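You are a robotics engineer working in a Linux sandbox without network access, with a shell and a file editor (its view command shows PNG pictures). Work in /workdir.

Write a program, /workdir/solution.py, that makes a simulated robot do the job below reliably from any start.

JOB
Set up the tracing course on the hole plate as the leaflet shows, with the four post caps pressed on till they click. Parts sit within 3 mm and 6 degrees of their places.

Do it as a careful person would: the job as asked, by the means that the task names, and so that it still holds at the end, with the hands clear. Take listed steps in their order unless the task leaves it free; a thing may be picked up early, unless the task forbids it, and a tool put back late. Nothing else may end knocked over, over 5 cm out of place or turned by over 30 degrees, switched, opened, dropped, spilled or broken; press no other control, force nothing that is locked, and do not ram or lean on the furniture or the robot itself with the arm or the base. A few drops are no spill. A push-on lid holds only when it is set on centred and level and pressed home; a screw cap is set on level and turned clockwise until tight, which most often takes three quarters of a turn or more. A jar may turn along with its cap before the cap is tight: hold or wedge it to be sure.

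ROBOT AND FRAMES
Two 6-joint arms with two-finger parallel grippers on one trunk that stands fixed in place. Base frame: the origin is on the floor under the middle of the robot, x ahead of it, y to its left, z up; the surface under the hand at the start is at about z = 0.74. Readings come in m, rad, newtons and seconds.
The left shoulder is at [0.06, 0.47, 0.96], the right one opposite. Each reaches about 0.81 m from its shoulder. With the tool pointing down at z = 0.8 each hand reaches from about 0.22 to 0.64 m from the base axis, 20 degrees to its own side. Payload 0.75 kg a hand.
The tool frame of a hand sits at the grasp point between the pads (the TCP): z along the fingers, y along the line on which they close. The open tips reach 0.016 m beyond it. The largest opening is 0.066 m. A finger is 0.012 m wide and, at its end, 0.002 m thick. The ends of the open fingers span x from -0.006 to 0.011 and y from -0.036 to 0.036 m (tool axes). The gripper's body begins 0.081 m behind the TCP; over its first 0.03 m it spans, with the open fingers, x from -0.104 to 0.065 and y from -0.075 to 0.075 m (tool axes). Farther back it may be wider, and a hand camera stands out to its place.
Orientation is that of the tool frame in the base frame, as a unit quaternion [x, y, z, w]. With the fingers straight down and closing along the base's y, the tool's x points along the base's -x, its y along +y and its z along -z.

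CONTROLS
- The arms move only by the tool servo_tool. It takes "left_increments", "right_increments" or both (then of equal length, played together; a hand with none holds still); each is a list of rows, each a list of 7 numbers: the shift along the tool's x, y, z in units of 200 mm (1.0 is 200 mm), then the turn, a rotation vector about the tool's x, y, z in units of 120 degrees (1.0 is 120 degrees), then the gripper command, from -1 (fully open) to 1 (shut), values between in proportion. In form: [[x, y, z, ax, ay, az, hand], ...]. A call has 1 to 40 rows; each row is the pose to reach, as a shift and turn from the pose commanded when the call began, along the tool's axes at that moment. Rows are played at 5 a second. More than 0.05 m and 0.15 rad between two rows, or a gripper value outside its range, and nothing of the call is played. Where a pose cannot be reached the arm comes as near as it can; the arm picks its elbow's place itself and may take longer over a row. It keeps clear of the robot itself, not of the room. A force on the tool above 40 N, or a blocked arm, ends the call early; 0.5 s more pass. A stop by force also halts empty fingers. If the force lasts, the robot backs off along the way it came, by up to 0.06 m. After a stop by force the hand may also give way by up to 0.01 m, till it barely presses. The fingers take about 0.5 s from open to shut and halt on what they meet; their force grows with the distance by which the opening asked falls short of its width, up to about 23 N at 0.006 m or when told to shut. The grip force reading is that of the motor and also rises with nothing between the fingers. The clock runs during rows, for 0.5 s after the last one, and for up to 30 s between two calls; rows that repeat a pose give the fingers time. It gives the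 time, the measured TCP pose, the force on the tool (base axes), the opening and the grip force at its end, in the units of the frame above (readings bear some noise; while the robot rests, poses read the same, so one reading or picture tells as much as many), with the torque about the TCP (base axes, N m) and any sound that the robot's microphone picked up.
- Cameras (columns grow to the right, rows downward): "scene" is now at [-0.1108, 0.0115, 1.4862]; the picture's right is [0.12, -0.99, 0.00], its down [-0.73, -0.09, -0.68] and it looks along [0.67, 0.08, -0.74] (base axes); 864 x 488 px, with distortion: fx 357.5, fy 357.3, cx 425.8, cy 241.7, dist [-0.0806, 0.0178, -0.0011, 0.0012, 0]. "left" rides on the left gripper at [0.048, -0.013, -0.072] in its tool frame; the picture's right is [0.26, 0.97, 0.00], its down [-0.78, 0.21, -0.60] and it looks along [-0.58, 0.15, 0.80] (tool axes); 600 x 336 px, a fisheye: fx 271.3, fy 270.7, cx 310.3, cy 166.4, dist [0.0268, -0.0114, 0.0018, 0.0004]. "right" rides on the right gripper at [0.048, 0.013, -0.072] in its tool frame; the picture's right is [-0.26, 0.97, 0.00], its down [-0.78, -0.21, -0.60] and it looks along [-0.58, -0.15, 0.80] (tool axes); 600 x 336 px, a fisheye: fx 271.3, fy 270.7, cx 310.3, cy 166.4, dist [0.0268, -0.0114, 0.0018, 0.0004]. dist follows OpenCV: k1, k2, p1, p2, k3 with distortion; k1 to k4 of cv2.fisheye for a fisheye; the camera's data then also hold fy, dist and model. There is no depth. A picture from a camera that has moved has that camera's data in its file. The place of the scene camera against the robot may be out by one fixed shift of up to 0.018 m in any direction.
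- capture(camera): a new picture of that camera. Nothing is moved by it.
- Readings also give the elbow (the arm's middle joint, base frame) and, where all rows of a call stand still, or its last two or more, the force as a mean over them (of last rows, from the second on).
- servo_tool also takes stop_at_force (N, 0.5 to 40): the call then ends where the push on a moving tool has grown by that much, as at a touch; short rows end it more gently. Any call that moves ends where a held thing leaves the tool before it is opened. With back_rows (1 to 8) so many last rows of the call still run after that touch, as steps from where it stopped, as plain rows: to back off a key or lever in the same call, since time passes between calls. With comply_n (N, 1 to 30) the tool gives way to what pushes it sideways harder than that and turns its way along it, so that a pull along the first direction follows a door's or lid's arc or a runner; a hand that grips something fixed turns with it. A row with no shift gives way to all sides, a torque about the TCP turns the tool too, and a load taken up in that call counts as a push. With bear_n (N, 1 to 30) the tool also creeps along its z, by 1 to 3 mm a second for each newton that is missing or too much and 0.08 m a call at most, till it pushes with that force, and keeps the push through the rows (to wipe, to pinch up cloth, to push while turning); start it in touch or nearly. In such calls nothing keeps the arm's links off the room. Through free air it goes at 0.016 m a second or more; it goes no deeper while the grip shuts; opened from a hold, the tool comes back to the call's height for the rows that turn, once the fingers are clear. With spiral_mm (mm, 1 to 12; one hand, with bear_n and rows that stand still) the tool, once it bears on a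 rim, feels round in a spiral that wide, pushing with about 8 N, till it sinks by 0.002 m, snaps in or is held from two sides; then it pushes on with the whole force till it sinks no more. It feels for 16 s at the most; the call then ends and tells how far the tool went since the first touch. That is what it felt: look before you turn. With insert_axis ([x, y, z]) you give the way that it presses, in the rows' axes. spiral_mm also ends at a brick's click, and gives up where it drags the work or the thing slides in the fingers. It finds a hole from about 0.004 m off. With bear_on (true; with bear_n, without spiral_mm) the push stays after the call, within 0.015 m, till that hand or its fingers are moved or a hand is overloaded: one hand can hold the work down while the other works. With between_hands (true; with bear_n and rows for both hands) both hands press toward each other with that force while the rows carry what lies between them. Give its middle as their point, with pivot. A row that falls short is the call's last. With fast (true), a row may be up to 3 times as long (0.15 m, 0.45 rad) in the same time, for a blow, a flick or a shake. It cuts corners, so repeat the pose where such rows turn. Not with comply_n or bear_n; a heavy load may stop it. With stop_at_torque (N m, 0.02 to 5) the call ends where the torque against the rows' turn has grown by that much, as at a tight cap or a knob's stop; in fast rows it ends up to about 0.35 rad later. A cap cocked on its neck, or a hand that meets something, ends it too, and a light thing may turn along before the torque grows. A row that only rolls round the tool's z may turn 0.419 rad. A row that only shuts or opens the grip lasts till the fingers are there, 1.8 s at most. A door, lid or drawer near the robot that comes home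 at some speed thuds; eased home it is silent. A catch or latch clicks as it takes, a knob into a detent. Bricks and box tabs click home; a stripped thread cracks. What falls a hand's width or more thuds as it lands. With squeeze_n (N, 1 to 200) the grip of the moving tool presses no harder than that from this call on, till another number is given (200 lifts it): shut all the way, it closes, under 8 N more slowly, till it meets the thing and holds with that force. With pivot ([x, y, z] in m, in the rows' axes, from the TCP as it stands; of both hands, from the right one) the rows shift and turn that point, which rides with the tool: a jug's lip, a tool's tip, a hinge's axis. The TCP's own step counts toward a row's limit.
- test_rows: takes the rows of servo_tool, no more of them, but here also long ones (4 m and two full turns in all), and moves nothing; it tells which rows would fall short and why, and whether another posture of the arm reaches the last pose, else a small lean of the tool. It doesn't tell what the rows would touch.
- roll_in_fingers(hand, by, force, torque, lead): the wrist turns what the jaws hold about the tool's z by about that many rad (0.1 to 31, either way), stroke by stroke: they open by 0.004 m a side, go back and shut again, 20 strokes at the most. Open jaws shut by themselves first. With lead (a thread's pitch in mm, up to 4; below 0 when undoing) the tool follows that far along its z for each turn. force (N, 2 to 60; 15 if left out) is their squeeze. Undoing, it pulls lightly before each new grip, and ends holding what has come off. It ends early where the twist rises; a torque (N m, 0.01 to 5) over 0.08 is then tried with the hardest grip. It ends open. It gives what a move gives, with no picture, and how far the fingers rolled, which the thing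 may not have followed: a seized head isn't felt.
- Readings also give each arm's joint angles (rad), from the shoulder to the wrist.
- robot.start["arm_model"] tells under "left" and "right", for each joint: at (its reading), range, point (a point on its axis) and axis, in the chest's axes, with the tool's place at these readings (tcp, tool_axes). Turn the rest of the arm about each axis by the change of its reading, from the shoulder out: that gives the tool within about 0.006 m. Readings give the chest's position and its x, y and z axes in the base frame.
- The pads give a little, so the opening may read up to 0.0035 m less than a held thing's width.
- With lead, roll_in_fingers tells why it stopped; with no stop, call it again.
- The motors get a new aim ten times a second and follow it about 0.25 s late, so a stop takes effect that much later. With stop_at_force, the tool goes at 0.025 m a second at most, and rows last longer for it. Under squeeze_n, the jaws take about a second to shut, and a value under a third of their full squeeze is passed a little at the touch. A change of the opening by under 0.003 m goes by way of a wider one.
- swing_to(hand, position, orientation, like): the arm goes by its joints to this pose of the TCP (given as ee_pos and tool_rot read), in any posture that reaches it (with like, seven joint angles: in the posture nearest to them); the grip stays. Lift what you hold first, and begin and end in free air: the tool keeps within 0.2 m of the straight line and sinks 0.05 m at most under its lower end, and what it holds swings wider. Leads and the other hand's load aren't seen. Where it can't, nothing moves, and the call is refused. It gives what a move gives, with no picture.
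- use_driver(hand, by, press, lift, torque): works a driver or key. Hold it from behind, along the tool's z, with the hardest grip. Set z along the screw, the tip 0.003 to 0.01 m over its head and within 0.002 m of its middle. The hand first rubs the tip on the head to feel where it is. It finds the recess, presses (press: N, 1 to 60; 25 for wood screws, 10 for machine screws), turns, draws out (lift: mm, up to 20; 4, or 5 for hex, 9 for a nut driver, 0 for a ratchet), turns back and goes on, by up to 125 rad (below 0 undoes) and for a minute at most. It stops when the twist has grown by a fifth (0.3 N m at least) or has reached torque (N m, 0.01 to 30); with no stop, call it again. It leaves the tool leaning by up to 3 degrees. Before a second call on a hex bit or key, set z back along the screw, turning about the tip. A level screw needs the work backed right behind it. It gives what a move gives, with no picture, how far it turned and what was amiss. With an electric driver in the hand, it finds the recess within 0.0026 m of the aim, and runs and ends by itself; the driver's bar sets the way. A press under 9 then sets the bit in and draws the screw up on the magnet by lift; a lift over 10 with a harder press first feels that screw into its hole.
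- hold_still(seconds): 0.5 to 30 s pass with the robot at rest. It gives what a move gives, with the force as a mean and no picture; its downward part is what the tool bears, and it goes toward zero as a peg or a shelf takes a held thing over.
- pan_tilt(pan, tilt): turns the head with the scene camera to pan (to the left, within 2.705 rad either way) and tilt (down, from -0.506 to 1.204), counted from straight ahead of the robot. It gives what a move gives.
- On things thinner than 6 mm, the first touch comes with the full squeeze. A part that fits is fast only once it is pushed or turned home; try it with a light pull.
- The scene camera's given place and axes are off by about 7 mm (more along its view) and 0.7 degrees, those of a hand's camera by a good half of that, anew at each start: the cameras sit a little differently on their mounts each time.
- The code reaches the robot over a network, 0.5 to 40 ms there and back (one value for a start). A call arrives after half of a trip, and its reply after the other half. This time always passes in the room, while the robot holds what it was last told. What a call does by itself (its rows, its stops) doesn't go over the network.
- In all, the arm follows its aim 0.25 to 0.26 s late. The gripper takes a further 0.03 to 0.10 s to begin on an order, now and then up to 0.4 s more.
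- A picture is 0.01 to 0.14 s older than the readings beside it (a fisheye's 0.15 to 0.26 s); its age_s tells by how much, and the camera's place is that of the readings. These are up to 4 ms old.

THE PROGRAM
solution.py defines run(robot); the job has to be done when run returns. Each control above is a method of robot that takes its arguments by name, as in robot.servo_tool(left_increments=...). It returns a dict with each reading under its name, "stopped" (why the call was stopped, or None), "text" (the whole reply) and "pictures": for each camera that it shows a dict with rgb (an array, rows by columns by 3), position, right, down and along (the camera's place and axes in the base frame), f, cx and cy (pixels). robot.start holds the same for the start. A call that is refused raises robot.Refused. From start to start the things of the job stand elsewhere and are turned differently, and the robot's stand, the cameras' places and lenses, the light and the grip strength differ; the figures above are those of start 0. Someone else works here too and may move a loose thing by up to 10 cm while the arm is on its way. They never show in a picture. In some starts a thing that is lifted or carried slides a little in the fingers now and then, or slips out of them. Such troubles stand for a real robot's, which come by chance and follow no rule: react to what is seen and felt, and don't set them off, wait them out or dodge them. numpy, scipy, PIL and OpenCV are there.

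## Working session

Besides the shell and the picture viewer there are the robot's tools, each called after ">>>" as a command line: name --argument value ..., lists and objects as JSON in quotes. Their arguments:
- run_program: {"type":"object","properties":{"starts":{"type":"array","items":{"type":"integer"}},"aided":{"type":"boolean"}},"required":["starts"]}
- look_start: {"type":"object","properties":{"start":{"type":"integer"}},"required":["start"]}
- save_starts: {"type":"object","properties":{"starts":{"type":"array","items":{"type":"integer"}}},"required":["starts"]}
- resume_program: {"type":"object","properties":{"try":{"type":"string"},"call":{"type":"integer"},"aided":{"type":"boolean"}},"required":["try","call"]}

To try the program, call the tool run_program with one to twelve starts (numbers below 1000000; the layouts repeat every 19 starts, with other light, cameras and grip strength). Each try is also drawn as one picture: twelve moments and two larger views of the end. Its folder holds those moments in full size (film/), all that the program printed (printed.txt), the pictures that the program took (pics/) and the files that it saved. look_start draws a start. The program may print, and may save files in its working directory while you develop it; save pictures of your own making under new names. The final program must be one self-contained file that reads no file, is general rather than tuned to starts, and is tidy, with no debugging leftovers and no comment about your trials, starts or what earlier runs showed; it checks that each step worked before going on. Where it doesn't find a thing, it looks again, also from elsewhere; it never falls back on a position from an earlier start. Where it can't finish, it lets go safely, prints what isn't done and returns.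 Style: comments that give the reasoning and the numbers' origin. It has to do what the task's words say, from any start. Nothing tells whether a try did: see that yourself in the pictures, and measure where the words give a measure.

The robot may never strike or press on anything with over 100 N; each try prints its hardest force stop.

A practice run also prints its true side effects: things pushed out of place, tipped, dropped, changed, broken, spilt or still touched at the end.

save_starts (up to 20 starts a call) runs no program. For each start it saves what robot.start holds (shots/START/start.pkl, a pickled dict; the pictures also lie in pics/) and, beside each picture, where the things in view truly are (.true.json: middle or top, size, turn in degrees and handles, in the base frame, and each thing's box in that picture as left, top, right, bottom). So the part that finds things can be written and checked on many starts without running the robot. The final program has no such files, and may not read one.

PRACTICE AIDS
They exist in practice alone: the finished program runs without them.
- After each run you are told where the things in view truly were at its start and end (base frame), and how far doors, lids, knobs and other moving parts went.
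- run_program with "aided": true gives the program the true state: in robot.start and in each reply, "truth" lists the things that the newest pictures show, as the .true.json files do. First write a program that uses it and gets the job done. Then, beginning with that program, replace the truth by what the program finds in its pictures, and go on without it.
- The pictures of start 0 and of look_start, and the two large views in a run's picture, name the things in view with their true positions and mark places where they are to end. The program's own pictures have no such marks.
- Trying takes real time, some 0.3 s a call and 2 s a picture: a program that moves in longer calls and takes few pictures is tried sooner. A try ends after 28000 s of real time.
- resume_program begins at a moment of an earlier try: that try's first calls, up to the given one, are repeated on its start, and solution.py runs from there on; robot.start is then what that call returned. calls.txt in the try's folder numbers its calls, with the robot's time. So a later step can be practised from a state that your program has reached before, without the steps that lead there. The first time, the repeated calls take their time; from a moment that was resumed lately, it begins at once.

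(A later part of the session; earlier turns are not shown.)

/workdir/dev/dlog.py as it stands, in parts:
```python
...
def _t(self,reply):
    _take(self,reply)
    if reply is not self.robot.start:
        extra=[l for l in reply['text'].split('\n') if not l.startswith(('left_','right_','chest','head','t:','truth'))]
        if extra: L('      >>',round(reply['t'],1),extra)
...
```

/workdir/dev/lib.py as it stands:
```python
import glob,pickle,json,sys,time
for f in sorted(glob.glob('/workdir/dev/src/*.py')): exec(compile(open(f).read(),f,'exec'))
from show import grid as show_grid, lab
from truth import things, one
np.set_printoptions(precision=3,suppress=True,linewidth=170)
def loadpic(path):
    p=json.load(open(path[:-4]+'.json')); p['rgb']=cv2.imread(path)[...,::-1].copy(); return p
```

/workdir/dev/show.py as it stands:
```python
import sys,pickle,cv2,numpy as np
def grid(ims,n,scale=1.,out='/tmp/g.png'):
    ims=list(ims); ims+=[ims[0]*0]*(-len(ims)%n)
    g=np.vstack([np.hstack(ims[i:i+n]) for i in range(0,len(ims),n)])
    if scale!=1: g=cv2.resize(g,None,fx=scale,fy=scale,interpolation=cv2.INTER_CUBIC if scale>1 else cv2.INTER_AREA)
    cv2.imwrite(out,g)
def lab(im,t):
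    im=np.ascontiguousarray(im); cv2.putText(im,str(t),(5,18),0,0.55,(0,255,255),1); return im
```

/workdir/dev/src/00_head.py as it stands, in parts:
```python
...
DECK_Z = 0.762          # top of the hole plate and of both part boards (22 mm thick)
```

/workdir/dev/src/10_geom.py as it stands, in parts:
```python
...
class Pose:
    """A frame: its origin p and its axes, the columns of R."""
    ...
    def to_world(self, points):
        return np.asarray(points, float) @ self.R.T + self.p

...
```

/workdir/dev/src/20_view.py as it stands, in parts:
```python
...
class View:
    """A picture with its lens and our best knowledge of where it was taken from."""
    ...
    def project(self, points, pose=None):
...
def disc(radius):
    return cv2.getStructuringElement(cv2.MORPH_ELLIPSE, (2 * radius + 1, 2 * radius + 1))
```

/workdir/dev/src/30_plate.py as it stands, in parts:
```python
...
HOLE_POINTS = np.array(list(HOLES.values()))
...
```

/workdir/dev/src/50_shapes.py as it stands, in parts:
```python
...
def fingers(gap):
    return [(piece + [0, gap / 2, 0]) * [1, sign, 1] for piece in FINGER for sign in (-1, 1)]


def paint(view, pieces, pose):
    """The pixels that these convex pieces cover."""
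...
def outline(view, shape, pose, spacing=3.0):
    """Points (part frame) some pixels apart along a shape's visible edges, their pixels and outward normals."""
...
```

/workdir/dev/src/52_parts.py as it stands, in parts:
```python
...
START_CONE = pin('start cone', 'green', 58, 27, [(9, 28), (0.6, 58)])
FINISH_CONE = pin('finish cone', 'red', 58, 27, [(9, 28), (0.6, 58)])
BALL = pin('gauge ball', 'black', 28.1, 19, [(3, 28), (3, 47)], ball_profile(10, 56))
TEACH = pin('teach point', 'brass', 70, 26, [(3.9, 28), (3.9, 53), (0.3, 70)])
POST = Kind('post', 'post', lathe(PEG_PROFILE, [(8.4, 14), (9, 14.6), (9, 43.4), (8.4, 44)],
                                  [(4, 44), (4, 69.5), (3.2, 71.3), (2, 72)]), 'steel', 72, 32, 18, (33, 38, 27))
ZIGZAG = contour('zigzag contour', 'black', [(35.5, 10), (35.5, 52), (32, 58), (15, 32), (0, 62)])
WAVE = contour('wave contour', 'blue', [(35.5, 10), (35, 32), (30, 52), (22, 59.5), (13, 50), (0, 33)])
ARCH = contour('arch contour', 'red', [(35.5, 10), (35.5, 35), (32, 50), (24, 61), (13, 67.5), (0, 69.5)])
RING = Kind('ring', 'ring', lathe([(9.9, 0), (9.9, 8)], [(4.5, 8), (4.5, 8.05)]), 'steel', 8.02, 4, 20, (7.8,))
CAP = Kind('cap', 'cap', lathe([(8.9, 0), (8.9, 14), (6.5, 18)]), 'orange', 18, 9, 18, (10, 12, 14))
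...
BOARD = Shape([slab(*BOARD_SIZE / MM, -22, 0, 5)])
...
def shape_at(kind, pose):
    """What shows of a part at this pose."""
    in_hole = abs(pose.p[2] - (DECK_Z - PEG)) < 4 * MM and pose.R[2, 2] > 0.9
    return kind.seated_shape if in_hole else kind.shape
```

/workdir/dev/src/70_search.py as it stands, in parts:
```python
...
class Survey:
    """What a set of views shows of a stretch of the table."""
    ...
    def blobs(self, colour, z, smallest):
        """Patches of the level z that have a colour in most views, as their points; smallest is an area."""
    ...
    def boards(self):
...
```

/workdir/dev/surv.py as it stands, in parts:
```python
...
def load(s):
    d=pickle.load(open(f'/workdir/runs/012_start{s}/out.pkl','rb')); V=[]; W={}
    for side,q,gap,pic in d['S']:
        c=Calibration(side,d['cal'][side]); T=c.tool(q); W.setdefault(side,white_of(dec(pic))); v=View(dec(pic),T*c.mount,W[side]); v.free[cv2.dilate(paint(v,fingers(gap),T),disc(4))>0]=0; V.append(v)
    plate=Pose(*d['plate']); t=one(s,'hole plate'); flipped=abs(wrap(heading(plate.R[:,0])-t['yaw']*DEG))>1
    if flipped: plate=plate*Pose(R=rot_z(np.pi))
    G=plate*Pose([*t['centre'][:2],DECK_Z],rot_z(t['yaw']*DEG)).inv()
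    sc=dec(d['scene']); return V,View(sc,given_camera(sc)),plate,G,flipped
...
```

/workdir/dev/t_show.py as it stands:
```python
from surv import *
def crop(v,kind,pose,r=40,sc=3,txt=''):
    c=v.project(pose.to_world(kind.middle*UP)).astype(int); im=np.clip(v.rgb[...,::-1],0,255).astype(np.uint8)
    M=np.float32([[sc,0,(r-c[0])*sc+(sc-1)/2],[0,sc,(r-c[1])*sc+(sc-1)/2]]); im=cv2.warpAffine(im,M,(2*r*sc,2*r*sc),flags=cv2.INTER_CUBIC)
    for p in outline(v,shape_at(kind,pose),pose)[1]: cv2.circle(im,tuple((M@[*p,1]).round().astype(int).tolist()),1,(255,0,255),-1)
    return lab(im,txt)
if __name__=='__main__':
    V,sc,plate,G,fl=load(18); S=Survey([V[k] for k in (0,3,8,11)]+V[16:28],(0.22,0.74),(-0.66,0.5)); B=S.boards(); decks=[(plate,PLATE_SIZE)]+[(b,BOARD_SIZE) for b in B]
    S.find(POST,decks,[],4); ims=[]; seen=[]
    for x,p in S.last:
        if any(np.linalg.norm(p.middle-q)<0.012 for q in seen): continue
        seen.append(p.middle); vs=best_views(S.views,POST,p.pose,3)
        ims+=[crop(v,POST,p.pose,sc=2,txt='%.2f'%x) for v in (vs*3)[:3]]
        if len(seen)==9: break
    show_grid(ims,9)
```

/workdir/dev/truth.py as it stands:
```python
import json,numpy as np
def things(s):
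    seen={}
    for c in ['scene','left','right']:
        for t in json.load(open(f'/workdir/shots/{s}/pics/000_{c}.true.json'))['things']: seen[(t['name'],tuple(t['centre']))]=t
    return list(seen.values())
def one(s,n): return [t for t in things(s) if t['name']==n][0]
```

>>> run_program --starts '[3]'

```text
start 3: the program ran to its end; ended at 789 s after 629 calls; force stops 0; side effects: none; picture: runs/013_start3/film.png
truly, at the start (base frame, m): hole plate middle [0.399, -0.055, 0.753], turned 165.0 degrees; start cone middle [0.618, -0.493, 0.769], turned 64.0 degrees; gauge ball middle [0.538, -0.531, 0.773], turned -167.0 degrees; teach point middle [0.377, -0.517, 0.775], turned 59.0 degrees; finish cone middle [0.611, -0.216, 0.769], turned 112.0 degrees; course post middle [0.515, -0.255, 0.784], turned -90.0 degrees; course post middle [0.515, -0.305, 0.784], turned -90.0 degrees; course post middle [0.515, -0.355, 0.784], turned -90.0 degrees; course post middle [0.515, -0.405, 0.784], turned -90.0 degrees; wave contour middle [0.573, 0.225, 0.801], turned -81.0 degrees; zigzag contour middle [0.464, 0.209, 0.803], turned -81.0 degrees; arch contour middle [0.518, 0.217, 0.806], turned -81.0 degrees; spacer ring middle [0.391, 0.233, 0.766], turned -81.0 degrees; spacer ring middle [0.402, 0.164, 0.766], turned -81.0 degrees; post cap middle [0.355, -0.255, 0.771], turned -90.0 degrees; post cap middle [0.355, -0.305, 0.771], turned -90.0 degrees
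truly, at the end (base frame, m): hole plate middle [0.399, -0.055, 0.753], turned 165.0 degrees; start cone middle [0.501, -0.061, 0.777], turned 123.0 degrees; gauge ball middle [0.374, -0.069, 0.781], turned -113.0 degrees; teach point middle [0.423, -0.04, 0.783], turned 124.0 degrees; finish cone middle [0.297, -0.048, 0.777], turned 145.0 degrees; course post middle [0.472, -0.012, 0.784], turned -87.0 degrees; course post middle [0.356, 0.019, 0.784], turned -44.0 degrees; course post middle [0.441, -0.128, 0.784], turned -94.0 degrees; course post middle [0.325, -0.097, 0.784], turned -48.0 degrees; wave contour middle [0.571, 0.228, 0.801], turned -82.0 degrees; zigzag contour middle [0.383, -0.112, 0.825], turned -15.0 degrees; arch contour middle [0.518, 0.217, 0.806], turned -81.0 degrees; spacer ring middle [0.391, 0.233, 0.766], turned -81.0 degrees; spacer ring middle [0.402, 0.164, 0.766], turned -81.0 degrees; post cap middle [0.355, -0.255, 0.771], turned -90.0 degrees; post cap middle [0.355, -0.305, 0.771], turned -90.0 degrees
Looking again: the post is not where it was
Looking again: the post is not where it was
Looking again: the hole plate is not where it was
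Looking again: the hole plate is not where it was
Not done: ['wave contour at B1-E1', 'arch contour at B1-B4', 'ring at E1', 'ring at E4', 'cap at B1', 'cap at E1', 'cap at B4', 'cap at E4']
```

```bash
cd /workdir/runs/013_start3; ls; du -sh .; cut -c1-210 log.txt | head -150
```

```text
calls.txt
film
film.png
log.txt
out.pkl
pics
printed.txt
solution.py
50M	.
      >> 12.0 ["left joints allow a turn about the tool's z of: [3.142, -2.967]"]
      >> 16.0 ["left joints allow a turn about the tool's z of: [1.92, -4.014]"]
      >> 19.9 ["left joints allow a turn about the tool's z of: [1.92, -4.014]"]
      >> 24.3 ["left joints allow a turn about the tool's z of: [3.316, -2.793]"]
      >> 28.8 ["left joints allow a turn about the tool's z of: [4.014, -1.92]"]
      >> 33.3 ["left joints allow a turn about the tool's z of: [4.014, -1.92]"]
      >> 37.6 ["left joints allow a turn about the tool's z of: [2.967, -2.967]"]
      >> 42.1 ["left joints allow a turn about the tool's z of: [2.967, -2.967]"]
      >> 48.6 ["left joints allow a turn about the tool's z of: [2.967, -2.967]"]
      >> 53.6 ["right joints allow a turn about the tool's z of: [2.967, -3.142]"]
      >> 58.2 ["right joints allow a turn about the tool's z of: [1.92, -4.014]"]
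      >> 62.1 ["right joints allow a turn about the tool's z of: [1.745, -4.189]"]
      >> 66.5 ["right joints allow a turn about the tool's z of: [2.618, -3.491]"]
      >> 71.7 ["right joints allow a turn about the tool's z of: [4.189, -1.745]"]
      >> 76.0 ["right joints allow a turn about the tool's z of: [4.014, -2.094]"]
      >> 81.0 ["right joints allow a turn about the tool's z of: [2.967, -3.142]"]
      >> 86.0 ["right joints allow a turn about the tool's z of: [2.967, -3.142]"]
left [ 0.2 -0.1  0.2 -1.2  2.  -1.3] [ 3.9 -2.3 -1.7] [-0.  -0.4  0.   0.  -0.   0.1]
right [-1.1 -0.3  0.2  3.7  1.9 -1.3] [-1.1 -4.3  3.9] [-0.2 -0.1  0.  -0.   0.  -0.1]
      >> 91.9 ["right joints allow a turn about the tool's z of: [2.967, -3.142]"]
      >> 94.8 ["right joints allow a turn about the tool's z of: [2.967, -2.967]"]
      >> 98.8 ["right joints allow a turn about the tool's z of: [2.967, -2.967]"]
      >> 102.0 ["right joints allow a turn about the tool's z of: [2.967, -2.967]"]
      >> 105.0 ["right joints allow a turn about the tool's z of: [2.967, -2.967]"]
      >> 108.1 ["right joints allow a turn about the tool's z of: [2.967, -2.967]"]
      >> 112.9 ["right joints allow a turn about the tool's z of: [2.967, -2.967]"]
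      >> 116.9 ["left joints allow a turn about the tool's z of: [2.967, -2.967]"]
      >> 120.1 ["left joints allow a turn about the tool's z of: [2.967, -2.967]"]
      >> 124.3 ["left joints allow a turn about the tool's z of: [2.967, -2.967]"]
      >> 127.1 ["left joints allow a turn about the tool's z of: [2.967, -2.967]"]
      >> 129.5 ["left joints allow a turn about the tool's z of: [2.967, -2.967]"]
      >> 132.8 ["left joints allow a turn about the tool's z of: [2.967, -2.967]"]
    #26 plate (array([0. , 0.3]), -0.02, 16)
    #27 plate (array([-0. , -0.3]), -0.01, 23)
    #20 plate (array([0.1, 1.5]), 0.01, 13)
    #21 plate (array([-0.3, -0.1]), -0.04, 24)
survey #28 plate [392.3 -51.4 762. ] 164.8 front 0.233 back 0.703 boards [([429.1, -318.7], 0), ([476.3, 214.7], 9)]
    arch c [513, 220, 769]; wave c [566, 228, 769]; zigzag [458, 212, 769]; start  [613, -491, 741]; finish [606, -213, 741]; gauge  [532, -529, 741]; teach  [371, -514, 740]; cap [347, -302, 762]; cap [348, -2
      >> 158.2 ["left joints allow a turn about the tool's z of: [2.967, -2.967]"]
t=114 start cone at A2 right tilt 20 pad [ 0.  0. 23.] cost 0.0 from [ 613. -491.  741.] to [494. -58. 748.] q [-1. 42. 85. -6. 33. 13.] [43. 49. 69.  1. 42. -2.] open [34. 34.]
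      >> 162.2 ["right joints allow a turn about the tool's z of: [2.793, -3.316]"]
    #28 spot [ 1.8 -1.3 -0.1] [0. 0. 0.] 0.66
      >> 164.4 ["right joints allow a turn about the tool's z of: [2.793, -3.142]"]
      >> 166.0 ["right joints allow a turn about the tool's z of: [2.793, -3.316]"]
      >> 166.9 ["right joints allow a turn about the tool's z of: [2.793, -3.316]"]
    #29 spot [-2.1  0.3  1.9] [0. 0. 0.] 0.71
      >> 168.8 ["right joints allow a turn about the tool's z of: [2.793, -3.316]"]
      >> 169.5 ["right joints allow a turn about the tool's z of: [2.793, -3.316]"]
      >> 170.2 ["right joints allow a turn about the tool's z of: [2.793, -3.316]"]
      >> 171.0 ["right joints allow a turn about the tool's z of: [2.793, -3.316]"]
    #30 spot [-0.7 -0.1  0.3] [0. 0. 0.] 0.72
      >> 173.0 ["right joints allow a turn about the tool's z of: [2.793, -3.316]"]
      >> 174.3 ["right joints allow a turn about the tool's z of: [2.793, -3.316]"]
      >> 176.0 ["right joints allow a turn about the tool's z of: [2.793, -3.142]"]
      >> 179.5 ["right joints allow a turn about the tool's z of: [2.967, -3.142]"]
    #31 inhand [-0.3  0.2 -0.4] [-0.1 -0.3  0. ] 0.73 gap 18.6
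    #31 plate (array([ 0.7, -0.2]), 0.04, 8)
      >> 182.5 ["right joints allow a turn about the tool's z of: [2.967, -2.967]"]
      >> 183.8 ["right joints allow a turn about the tool's z of: [2.967, -2.967]"]
      >> 184.8 ["right joints allow a turn about the tool's z of: [2.967, -2.967]"]
      >> 185.5 ["right joints allow a turn about the tool's z of: [2.967, -2.967]"]
      settle [2.9 2.3 2.4]
    #32 inhand [ 0.   0.2 -0. ] [0.3 0.  0. ] 0.70 gap 18.6
    #32 seat [0.  0.  0.8] holes 2
      >> 187.4 ["right joints allow a turn about the tool's z of: [2.967, -2.967]"]
      settle [ 0.2 -0.9 -1.9]
      >> 188.8 ["right joints allow a turn about the tool's z of: [2.967, -2.967]"]
      thread {} aim [0. 0. 8.] got [-1. -0.  8.] sink 14.0 rot [-0.3  0.   0.2] F [-1.1 -2.2  3.9]
      >> 189.9 ["right joints allow a turn about the tool's z of: [2.967, -2.967]"]
      press {'push': 0} aim [-1.  -0.  -0.5] got [-0.9  0.1  1. ] sink 14.0 rot [-0.1 -0.1  0. ] F [-0.9 -0.1  6.2]
      >> 190.9 ["right joints allow a turn about the tool's z of: [2.967, -2.967]"]
      >> 192.2 ["right joints allow a turn about the tool's z of: [2.967, -2.967]"]
      >> 193.5 ["right joints allow a turn about the tool's z of: [2.967, -2.967]"]
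      >> 194.8 ["right joints allow a turn about the tool's z of: [2.967, -2.967]"]
    #33 plate None
    #33 seat [-0.4 -0.   0.5] holes 3
    #33 check [0.1 0.1 0. ] [-0.1  0.1 -0. ] 0.63
t=196 finish cone at F3 right tilt 20 pad [ 0.  0. 23.] cost 0.0 from [ 606. -213.  741.] to [291. -45. 748.] q [25. 51. 67.  3. 42. -7.] [ 61.  31. 105.   3.  24.  -7.] open [34. 34.]
      >> 197.8 ["right joints allow a turn about the tool's z of: [3.142, -2.967]"]
    #34 spot [0.3 0.1 0. ] [0. 0. 0.] 0.65
      >> 200.2 ["right joints allow a turn about the tool's z of: [3.142, -2.967]"]
      >> 201.8 ["right joints allow a turn about the tool's z of: [3.142, -2.967]"]
      >> 202.7 ["right joints allow a turn about the tool's z of: [3.142, -2.967]"]
      >> 203.4 ["right joints allow a turn about the tool's z of: [3.142, -2.967]"]
      >> 204.2 ["right joints allow a turn about the tool's z of: [3.142, -2.967]"]
    #35 spot [-0.5 -0.8  1. ] [0. 0. 0.] 0.70
      >> 206.2 ["right joints allow a turn about the tool's z of: [3.142, -2.967]"]
      >> 207.6 ["right joints allow a turn about the tool's z of: [3.142, -2.967]"]
      >> 209.1 ["right joints allow a turn about the tool's z of: [3.142, -2.967]"]
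      >> 211.6 ["right joints allow a turn about the tool's z of: [3.316, -2.793]"]
    #36 inhand [-0.9  0.3  1.1] [ 0.1 -0.4 -0. ] 0.70 gap 18.5
    #36 plate (array([-0.4,  0.3]), -0.0, 16)
      >> 214.0 ["right joints allow a turn about the tool's z of: [3.142, -2.967]"]
      >> 215.4 ["right joints allow a turn about the tool's z of: [3.142, -2.967]"]
      >> 216.3 ["right joints allow a turn about the tool's z of: [3.142, -2.967]"]
    #37 inhand [-0.3 -0.4  0.4] [-0.7 -0.2 -0. ] 0.71 gap 18.5
    #37 seat [ 0.2 -0.4 -0.1] holes 10
      >> 218.2 ["right joints allow a turn about the tool's z of: [3.142, -2.967]"]
      >> 219.6 ["right joints allow a turn about the tool's z of: [3.142, -2.967]"]
      thread {} aim [0. 0. 8.] got [-0.8 -0.5  7.5] sink 14.0 rot [ 0.   0.3 -0.2] F [-3.2 -5.7  3.2]
      >> 220.8 ["right joints allow a turn about the tool's z of: [3.142, -2.967]"]
      press {'push': 0} aim [-0.8 -0.5 -0.5] got [-0.9 -0.3  1.8] sink 14.0 rot [-0.1 -0.   0.3] F [-0.6 -2.   8.4]
      >> 221.5 ["right joints allow a turn about the tool's z of: [3.142, -2.967]"]
      press {'push': 2} aim [-0.8 -0.5 -0.5] got [-0.8 -0.4  1.7] sink 14.0 rot [ 0.1 -0.1 -0. ] F [-3.3 -7.4 10.1]
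      >> 222.3 ["right joints allow a turn about the tool's z of: [3.142, -2.967]"]
      press {'push': 4} aim [-0.8 -0.5 -0.5] got [-0.6 -0.4  1.8] sink 14.0 rot [ 0.2  0.  -0.3] F [ -5.9 -11.4  13.8]
      >> 223.0 ["right joints allow a turn about the tool's z of: [3.142, -2.967]"]
      >> 223.9 ["right joints allow a turn about the tool's z of: [3.142, -2.967]"]
      >> 225.2 ["right joints allow a turn about the tool's z of: [3.142, -2.967]"]
      >> 226.6 ["right joints allow a turn about the tool's z of: [3.142, -2.967]"]
      >> 227.5 ["right joints allow a turn about the tool's z of: [3.142, -2.967]"]
    #38 plate (array([-0.6, -0.9]), -0.06, 16)
    #38 seat [ 0.5  0.2 -0.5] holes 16
    #38 check [ 0.1  0.1 -0.2] [-0.2  0.1 -0. ] 0.58
t=228 gauge ball at D3 right tilt 20 pad [ 0.  0. 23.] cost 0.0 from [ 532. -529.  741.] to [367. -66. 748.] q [ -7.  31. 107.  -3.  22.   6.] [52. 35. 98.  2. 27. -4.] open [34. 34.]
      >> 233.3 ["right joints allow a turn about the tool's z of: [2.967, -3.142]"]
    #39 spot [ 0.8 -0.8  0.1] [0. 0. 0.] 0.68
      >> 235.4 ["right joints allow a turn about the tool's z of: [2.967, -3.142]"]
      >> 236.9 ["right joints allow a turn about the tool's z of: [2.967, -3.142]"]
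      >> 237.8 ["right joints allow a turn about the tool's z of: [2.967, -3.142]"]
      >> 238.6 ["right joints allow a turn about the tool's z of: [2.967, -3.142]"]
    #40 spot [-0.5 -0.5  1.2] [0. 0. 0.] 0.70
      >> 240.6 ["right joints allow a turn about the tool's z of: [2.967, -3.142]"]
      >> 241.9 ["right joints allow a turn about the tool's z of: [2.967, -3.142]"]
      >> 243.5 ["right joints allow a turn about the tool's z of: [2.967, -3.142]"]
      >> 247.4 ["right joints allow a turn about the tool's z of: [2.967, -2.967]"]
    #41 inhand [-0.3  0.2  0.1] [-0.  -0.7 -0. ] 0.72 gap 18.4
    #41 plate (array([0.5, 0.6]), 0.11, 14)
      >> 249.6 ["right joints allow a turn about the tool's z of: [2.967, -2.967]"]
      >> 250.9 ["right joints allow a turn about the tool's z of: [2.967, -2.967]"]
      >> 251.9 ["right joints allow a turn about the tool's z of: [2.967, -2.967]"]
      >> 252.6 ["right joints allow a turn about the tool's z of: [3.142, -2.967]"]
      settle [-0.3  0.4 -1.5]
    #42 inhand [0.1 0.  0. ] [ 0.1 -0.1 -0. ] 0.72 gap 18.4
    #42 seat [ 0.4 -0.3  0.2] holes 8
      >> 254.6 ["right joints allow a turn about the tool's z of: [2.967, -2.967]"]
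      >> 255.9 ["right joints allow a turn about the tool's z of: [2.967, -2.967]"]
      thread {} aim [0. 0. 8.] got [-0.4 -0.1  8.4] sink 14.0 rot [-0.1 -0.2 -0.2] F [0.4 1.3 2.5]
      >> 257.0 ["right joints allow a turn about the tool's z of: [3.142, -2.967]"]
      press {'push': 0} aim [-0.4 -0.1 -0.5] got [ 0.1 -0.2  0.7] sink 14.0 rot [-0.   0.3 -0. ] F [-6.6 -9.   4.9]
      >> 257.9 ["right joints allow a turn about the tool's z of: [3.142, -2.967]"]
      >> 259.3 ["right joints allow a turn about the tool's z of: [2.967, -2.967]"]
      >> 260.6 ["right joints allow a turn about the tool's z of: [2.967, -2.967]"]
      >> 261.8 ["right joints allow a turn about the tool's z of: [2.967, -2.967]"]
    #43 plate (array([0.1, 0. ]), -0.03, 15)
    #43 seat [-0.1 -0.1  0.2] holes 14
    #43 check [0.2 0.  0.2] [-0.1 -0.   0. ] 0.69
t=263 teach point at C2 right tilt 10 pad [ 0.  0. 23.] cost 0.1 from [ 371. -514.  740.] to [417. -38. 748.] q [ -8.  15. 136.  -1.  19.   3.] [50. 48. 70.  1. 52. -5.] open [34. 34.]
      >> 267.2 ["right joints allow a turn about the tool's z of: [2.967, -3.142]"]
    #44 spot [ 1.5 -0.7 -0.1] [0. 0. 0.] 0.59
```

```bash
cd /workdir/dev; sed -i "s/if not l.startswith(('left_','right_','chest','head','t:','truth'))\]/if not l.startswith(('left_','right_','chest','head','t:','truth')) and 'joints allow' not in l]/" dlog.py; cd ../runs/013_start3; grep -v "joints allow" log.txt | sed -n '/teach point at/,$p' | grep -v "settle\| seat \|press" | cut -c1-170 | tail -n +9
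```

```text
    #49 plate (array([ 0.5, -0.1]), 0.03, 10)
    #49 check [ 0.  -0.   0.6] [0.  0.1 0. ] 0.57
t=304 post at B1 right tilt 10 pad [ 0.  0. 33.] cost 0.2 from [ 511. -257.  748.] to [466.  -9. 748.] q [ 24.  37.  89.   6.  45. -30.] [48. 60. 43.  1. 67. -7.] open [3
    #50 spot [-2.1  5.1  0. ] [0. 0. 0.] 0.54
    #51 spot [ 0.2 -0.6  1.1] [0. 0. 0.] 0.57
    #52 inhand [-0.1 -0.4  0.8] [-1.   0.1  0. ] 0.75 gap 16.9
    #52 plate (array([-0.3,  0.1]), 0.02, 8)
    #53 inhand [-0.1 -0.1  0. ] [-0.  0. -0.] 0.75 gap 16.9
      thread {} aim [0. 0. 8.] got [ 1.4  0.6 13.2] sink 14.0 rot [-0.  -0.2  0. ] F [-6.7 -8.  11.1]
      thread {} aim [-0.5 -0.3  8. ] got [ 1.7 -0.9  9.1] sink 14.0 rot [-0.2 -0.6  0. ] F [-6.9 -7.9  1.7]
    #54 plate None
    #54 check [ 0.1 -0.1  0.2] [-0.2  0.  -0. ] 0.67
t=344 post at E1 right tilt 20 pad [ 0.  0. 33.] cost 0.0 from [ 508. -302.  748.] to [350.  22. 748.] q [ 21.  29. 106.  -1.  25.   1.] [59. 43. 79.  3. 38. -8.] open [3
    #55 spot [ 1.4 -0.4  0.1] [0. 0. 0.] 0.48
    #56 spot [-0.4 -0.7  1.2] [0. 0. 0.] 0.57
    #57 spot [-0.  -0.1 -0. ] [0. 0. 0.] 0.57
    #58 inhand [-0.1  0.1  0.6] [-0.2  0.2  0. ] 0.76 gap 16.7
    #58 plate (array([ 0. , -0.2]), 0.06, 11)
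    #59 inhand [ 0.2 -0.2 -0.3] [-0.2 -0.  -0. ] 0.78 gap 16.7
      thread {} aim [0. 0. 8.] got [-0.4 -0.1  9.3] sink 14.0 rot [-0.  -0.1 -0.1] F [-2.7 -4.6  2.8]
    #60 plate (array([-0.2, -0. ]), -0.08, 8)
    #60 check [ 0.   0.1 -0.1] [0. 0. 0.] 0.73
t=380 post at B4 right tilt 35 pad [ 0.  0. 33.] cost 0.5 from [ 683. -161.  740.] to [ 434. -125.  748.] q [26. 63. 46.  4. 36. -7.] [ 36.  32. 108.  62.  18. -85.] open
    #61 spot [1.4 8.3 0.2] [0. 0. 0.] 0.40
!! MISHAP the post is not where it was
    #72 plate (array([-0.,  0.]), 0.01, 10)
    #73 plate (array([ 0. , -0.4]), -0.03, 15)
    #66 plate (array([0.1, 0.7]), -0.03, 8)
    #67 plate (array([-0.4, -0.5]), -0.06, 10)
survey #74 plate [392.2 -51.5 762. ] 164.9 front 0.233 back 0.703 boards [([429.1, -326.3], 0), ([476.1, 214.8], 9)]
    arch c [512, 220, 770]; wave c [565, 228, 770]; zigzag [458, 212, 770]; cap [347, -302, 762]; cap [348, -252, 762]; cap [347, -352, 762]; cap [347, -402, 762]; post [
t=412 post at B4 right tilt 35 pad [ 0.  0. 33.] cost 0.5 from [ 683. -161.  740.] to [ 434. -125.  748.] q [26. 63. 46.  4. 36. -7.] [ 36.  32. 108.  62.  18. -85.] open
    #74 spot [4.  6.5 0.1] [0. 0. 0.] 0.42
t=447 post at B4 right tilt 35 pad [ 0.  0. 33.] cost 0.5 from [ 687. -154.  740.] to [ 434. -125.  748.] q [26. 65. 41.  4. 39. -6.] [ 36.  32. 108.  62.  18. -85.] open
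    #75 spot [ 2.3  1.5 -0.1] [0. 0. 0.] 0.42
!! MISHAP the post is not where it was
    #86 plate (array([-0.3, -0.2]), -0.06, 10)
    #87 plate (array([-0.1, -0.3]), -0.05, 16)
    #80 plate (array([-38.4,  10.8]), -0.04, 8)
    #81 plate (array([-0.2,  0.3]), -0.04, 8)
survey #88 plate [391.9 -51.6 762. ] 164.8 front 0.233 back 0.616 boards [([428.8, -319.3], 0), ([476.5, 214.5], 9)]
    arch c [512, 220, 770]; wave c [566, 228, 769]; zigzag [458, 212, 770]; cap [348, -302, 762]; cap [348, -252, 762]; cap [347, -351, 762]; cap [348, -401, 762]; ring [
t=477 post at B4 right tilt 10 pad [ 0.  0. 33.] cost 0.1 from [ 508. -352.  748.] to [ 434. -125.  748.] q [ 12.  32.  99.   9.  42. -44.] [43. 38. 87.  1. 45. -3.] open
    #88 spot [1.2 0.2 0.1] [0. 0. 0.] 0.54
    #89 spot [-0.1 -0.7  1.6] [0. 0. 0.] 0.59
    #90 inhand [-0.3  0.1  0.3] [0.1 0.6 0. ] 0.72 gap 16.6
    #90 plate (array([0.2, 0.2]), 0.03, 10)
    #91 inhand [ 0.  -0.   0.2] [-0.1 -0.3 -0. ] 0.69 gap 16.6
      thread {} aim [0. 0. 8.] got [-0.4 -0.6  7.3] sink 14.0 rot [ 0.   0.4 -0. ] F [-5.3 -3.6  2.5]
    #92 plate (array([0.8, 0.5]), -0.06, 7)
    #92 check [ 0.1 -0.1 -0.8] [-0.1  0.1 -0. ] 0.57
t=537 post at E4 right tilt 20 pad [ 0.  0. 33.] cost 0.0 from [ 510. -402.  748.] to [319. -93. 748.] q [  8.  26. 112.   2.  22.  -3.] [ 56.  27. 111.  -1.  22.   1.] o
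    #93 spot [ 0.  -0.2  0.1] [0. 0. 0.] 0.53
    #94 spot [-0.6 -0.5  1.2] [0. 0. 0.] 0.63
    #95 inhand [-0.8  0.1  0.3] [0.1 1.1 0. ] 0.75 gap 16.5
    #95 plate (array([-0.5, -0.7]), 0.04, 10)
    #96 inhand [ 0.2 -0.  -0. ] [-0.1 -0.6 -0. ] 0.75 gap 16.5
      thread {} aim [0. 0. 8.] got [0.1 0.2 7.5] sink 14.0 rot [ 0.2  0.  -0.3] F [ 0.2 -0.2  2.2]
    #97 plate (array([ 0.5, -0.5]), 0.02, 8)
    #97 check [ 0.1 -0.   0.4] [-0.2 -0.   0. ] 0.65
t=506 zigzag contour at B4-E4 left tilt 25 pad [-30.    0.    5.5] cost 1.5 from [458. 212. 770.] to [ 377. -110.  792.] q [ 21.  30. 107.  39.  35. -92.] [ 69.  62.  39.
    #98 spot [-0.2 -1.8 -1.5] [-0.2 -0.   0.1] 0.68
    #99 spot [ 1.  -1.   0.1] [-0.8 -0.5 -0.1] 0.57
    #100 inhand [-1.5  0.5  0.3] [ 0.5  1.8 -0.6] 0.67 gap 21.6
    #100 plate (array([-0.9,  0.4]), 0.08, 6)
    #101 inhand [ 0.2 -0.1  0.7] [ 0.1 -0.8 -0.1] 0.62 gap 21.6
      thread {} aim [ 0.  0. 22.] got [-0.1  1.4 20.6] sink 28.0 rot [0.2 0.1 0.2] F [-3.8 12.5  0.5]
    #102 inhand [ 0.4 -0.1 -0.1] [ 0.2 -0.4 -0.5] 0.61 gap 21.6
    #103 plate (array([0.1, 0.2]), -0.09, 9)
    #103 check [ 0.6  0.4 -0.8] [ 1.  -0.1  0. ] 0.68
t=614 wave contour at B1-E1 left tilt 5 pad [0.  0.  5.5] cost 0.6 from [566. 228. 769.] to [408.   6. 792.] q [ 24.  53.  59.   4.  66. -59.] [54. 54. 51. -3. 71. 40.] o
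    #104 spot [ 0.7 -0.2 -1.1] [-0.6 -0.1 -0.1] 0.74
    #105 spot [ 0.4 -0.8  0.1] [-0.2 -0.1 -0.4] 0.68
    #106 inhand [ 0.3  0.9 -0.4] [ 0.7 -0.1 -0.2] 0.65 gap 21.1
    #106 plate None
    #107 inhand [-0.3 -0.1  0.2] [ 0. -0.  0.] 0.65 gap 21.1
    #107 plate None
!! MISHAP the hole plate is not where it was
    #112 plate (array([-0.2,  0. ]), 0.11, 7)
    #113 plate (array([ 0.5, -0.3]), 0.02, 10)
    #118 plate (array([0.1, 0.5]), 0.05, 3)
    #119 plate (array([0.3, 0.4]), -0.03, 7)
survey #120 plate [391.9 -51.6 762. ] 164.9 front 0.233 back 0.616 boards [([428.8, -314.6], 0), ([476.3, 214.8], 9)]
    arch c [512, 220, 770]; wave c [565, 229, 771]; cap [348, -302, 762]; cap [348, -252, 762]; cap [348, -351, 762]; cap [348, -401, 762]; ring [384, 236, 763]; ring [39
t=675 wave contour at B1-E1 left tilt 10 pad [0.  0.  5.5] cost 0.5 from [565. 229. 771.] to [408.   6. 792.] q [ 23.  50.  64.  10.  61. -63.] [55. 51. 58. -7. 63. 43.] 
    #120 spot [ 0.8 -0.8 -1.5] [ 0.4 -0.   0. ] 0.71
    #121 spot [ 0.3 -0.8 -0. ] [-0.6  0.2 -0.3] 0.68
    #122 inhand [-0.4  0.9 -0.7] [ 0.5 -0.8 -0.3] 0.66 gap 21.1
    #122 plate None
    #123 inhand [ 1.1  0.  -0.6] [-0.5  0.1 -0.1] 0.67 gap 21.1
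    #123 plate None
!! MISHAP the hole plate is not where it was
    #128 plate (array([-0.2, -0.2]), -0.1, 7)
    #129 plate (array([ 0.3, -0.1]), -0.1, 10)
    #134 plate (array([0.4, 0.7]), -0.13, 3)
    #135 plate (array([ 0. , -0.2]), -0.13, 7)
survey #136 plate [391.7 -51.8 762. ] 164.8 front 0.233 back 0.616 boards [([428.8, -313.7], 0), ([476.3, 214.8], 9)]
    arch c [512, 220, 770]; wave c [564, 231, 771]; cap [348, -302, 762]; cap [348, -252, 762]; cap [348, -352, 762]; cap [348, -401, 762]; ring [384, 236, 763]; ring [39
end t=789 real 1195 cpu 75
```

```bash
cd /workdir/dev; cat > rv.py <<'E'
from lib import *
KINDS={k.name:k for k in (START_CONE,FINISH_CONE,BALL,TEACH,ZIGZAG,WAVE,ARCH,POST,RING,CAP)}
def loadrun(name):
    return pickle.load(open(glob.glob(f'/workdir/runs/{name}*/out.pkl')[0],'rb'))
def mkview(s):
    pic=dict(s['pic'],rgb=cv2.imdecode(s['pic']['rgb'],1)[...,::-1]); v=View(pic,Pose(*s['cam']),s['white'])
    v.free[cv2.dilate(paint(v,fingers(s['gap']),Pose(*s['tool'])),disc(4))>0]=0; return v
def draw(d,n,plate=None,crop=None,sc=1):
    s=d['shots'][n]; v=mkview(s); im=np.clip(v.rgb[...,::-1]*1.1,0,255).astype(np.uint8)
    if sc!=1: im=cv2.resize(im,None,fx=sc,fy=sc,interpolation=cv2.INTER_CUBIC)
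    im=np.ascontiguousarray(im); P=lambda p:tuple(((p+0.5)*sc-0.5).round().astype(int).tolist())
    for k,new,old in s['fits']:
        for p in outline(v,shape_at(KINDS[k],Pose(*new)),Pose(*new),6/sc)[1]: cv2.circle(im,P(p),1 if sc>1 else 0,(255,0,255),-1)
    if plate is not None:
        for p in v.project(plate.to_world(HOLE_POINTS)): cv2.circle(im,P(p),1,(0,255,0),-1)
    if crop: im=im[crop[1]*sc:crop[3]*sc,crop[0]*sc:crop[2]*sc]
    return lab(im,f"{n} {s['tag']}")
if __name__=='__main__':
    d=loadrun(sys.argv[1]); ns=[int(a) for a in sys.argv[2:] if a.isdigit()]
    pl=lambda n:Pose(*([e for e in d['events'] if e['n']<=n] or d['events'])[-1]['plate']) if 'p' in sys.argv and d['events'] else None
    if 'z' in sys.argv: show_grid([draw(d,n,pl(n),(170,20,430,300),2) for n in ns],3)
    else: show_grid([draw(d,n,pl(n),(40,0,560,336)) for n in ns],3)
E
python3 rv.py 013 54 80 100 101 106 107 p
```

```text
(no output)
```

View /tmp/g.png

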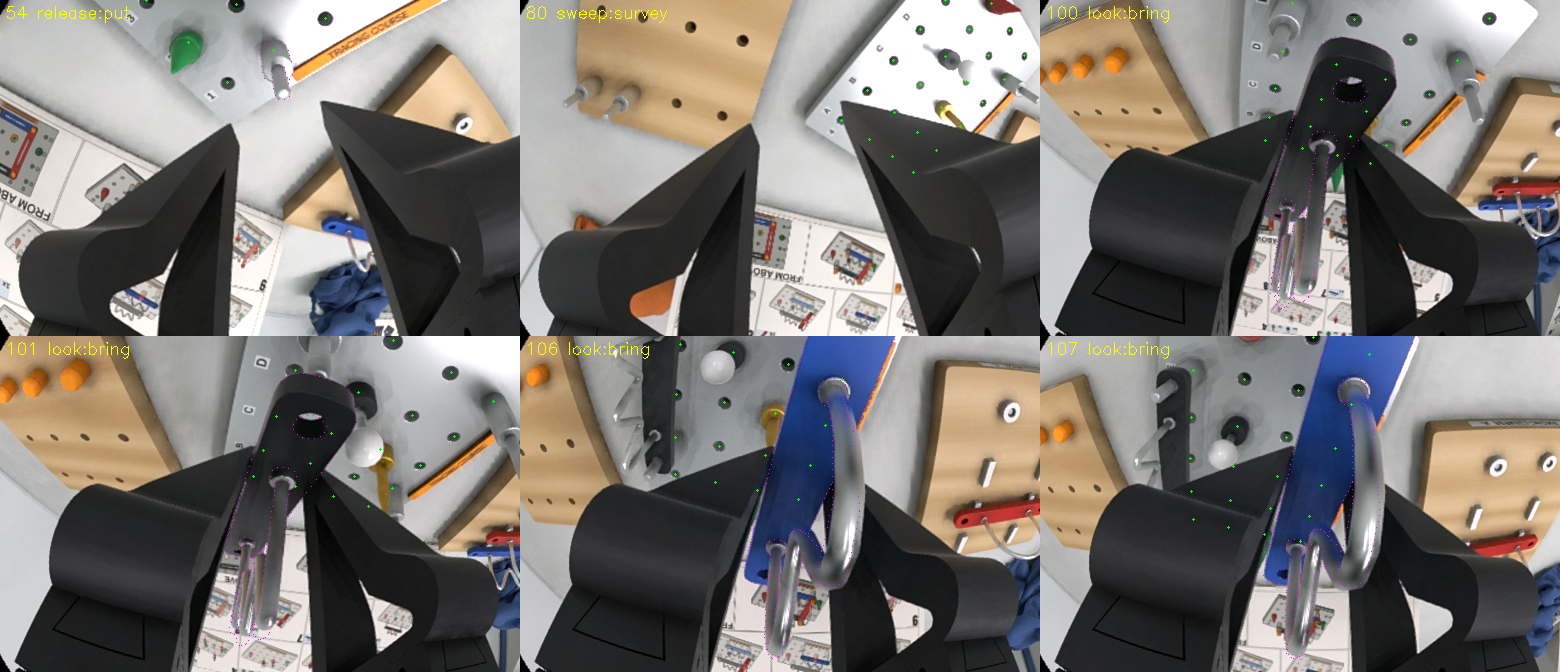

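```bash
cd /workdir/dev; ls -l --time-style=full-iso ../runs/012_start*/out.pkl | cut -d' ' -f5- | cut -c1-100; cat > t_s2.py <<'E'
from rv import *
from t_show import crop
d=loadrun('013'); V=[mkview(s) for s in d['shots'][16:28]]; S=Survey(V,(0.17,0.76),(-0.66,0.52))
for pts in S.blobs('wood',DECK_Z,0.02): print(cv2.minAreaRect(np.float32(pts[:,:2])))
B=S.boards(); ims=[]
for b in B:
    near = sorted(V, key=lambda view: np.linalg.norm(view.pose.p - b.p))[:6]
    for v in near[:3]:
        im=np.clip(v.rgb[...,::-1],0,255).astype(np.uint8).copy()
        for p in outline(v,BOARD,b)[1]: cv2.circle(im,tuple(p.round().astype(int).tolist()),0,(255,0,255),-1)
        ims.append(im[:250,40:560])
show_grid(ims,3)
E
python3 t_s2.py
```

```text
8501242 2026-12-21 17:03:59.434657385 +0000 ../runs/012_start0/out.pkl
8549643 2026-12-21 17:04:23.874657385 +0000 ../runs/012_start1/out.pkl
8387823 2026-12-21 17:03:53.054657385 +0000 ../runs/012_start10/out.pkl
8475706 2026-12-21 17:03:47.722657385 +0000 ../runs/012_start15/out.pkl
8565973 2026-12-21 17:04:33.690657385 +0000 ../runs/012_start16/out.pkl
8645631 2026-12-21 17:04:17.478657385 +0000 ../runs/012_start18/out.pkl
8542637 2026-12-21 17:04:15.710657385 +0000 ../runs/012_start4/out.pkl
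8789952 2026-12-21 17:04:18.386657385 +0000 ../runs/012_start5/out.pkl
8379072 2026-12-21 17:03:50.838657385 +0000 ../runs/012_start7/out.pkl
8329807 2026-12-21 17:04:40.882657385 +0000 ../runs/012_start8/out.pkl
((0.42500001192092896, -0.3149999976158142), (0.23000000417232513, 0.2549999952316284), 90.0)
((0.47170525789260864, 0.21516619622707367), (0.2592575252056122, 0.21383041143417358), 8.746152877807617)
```

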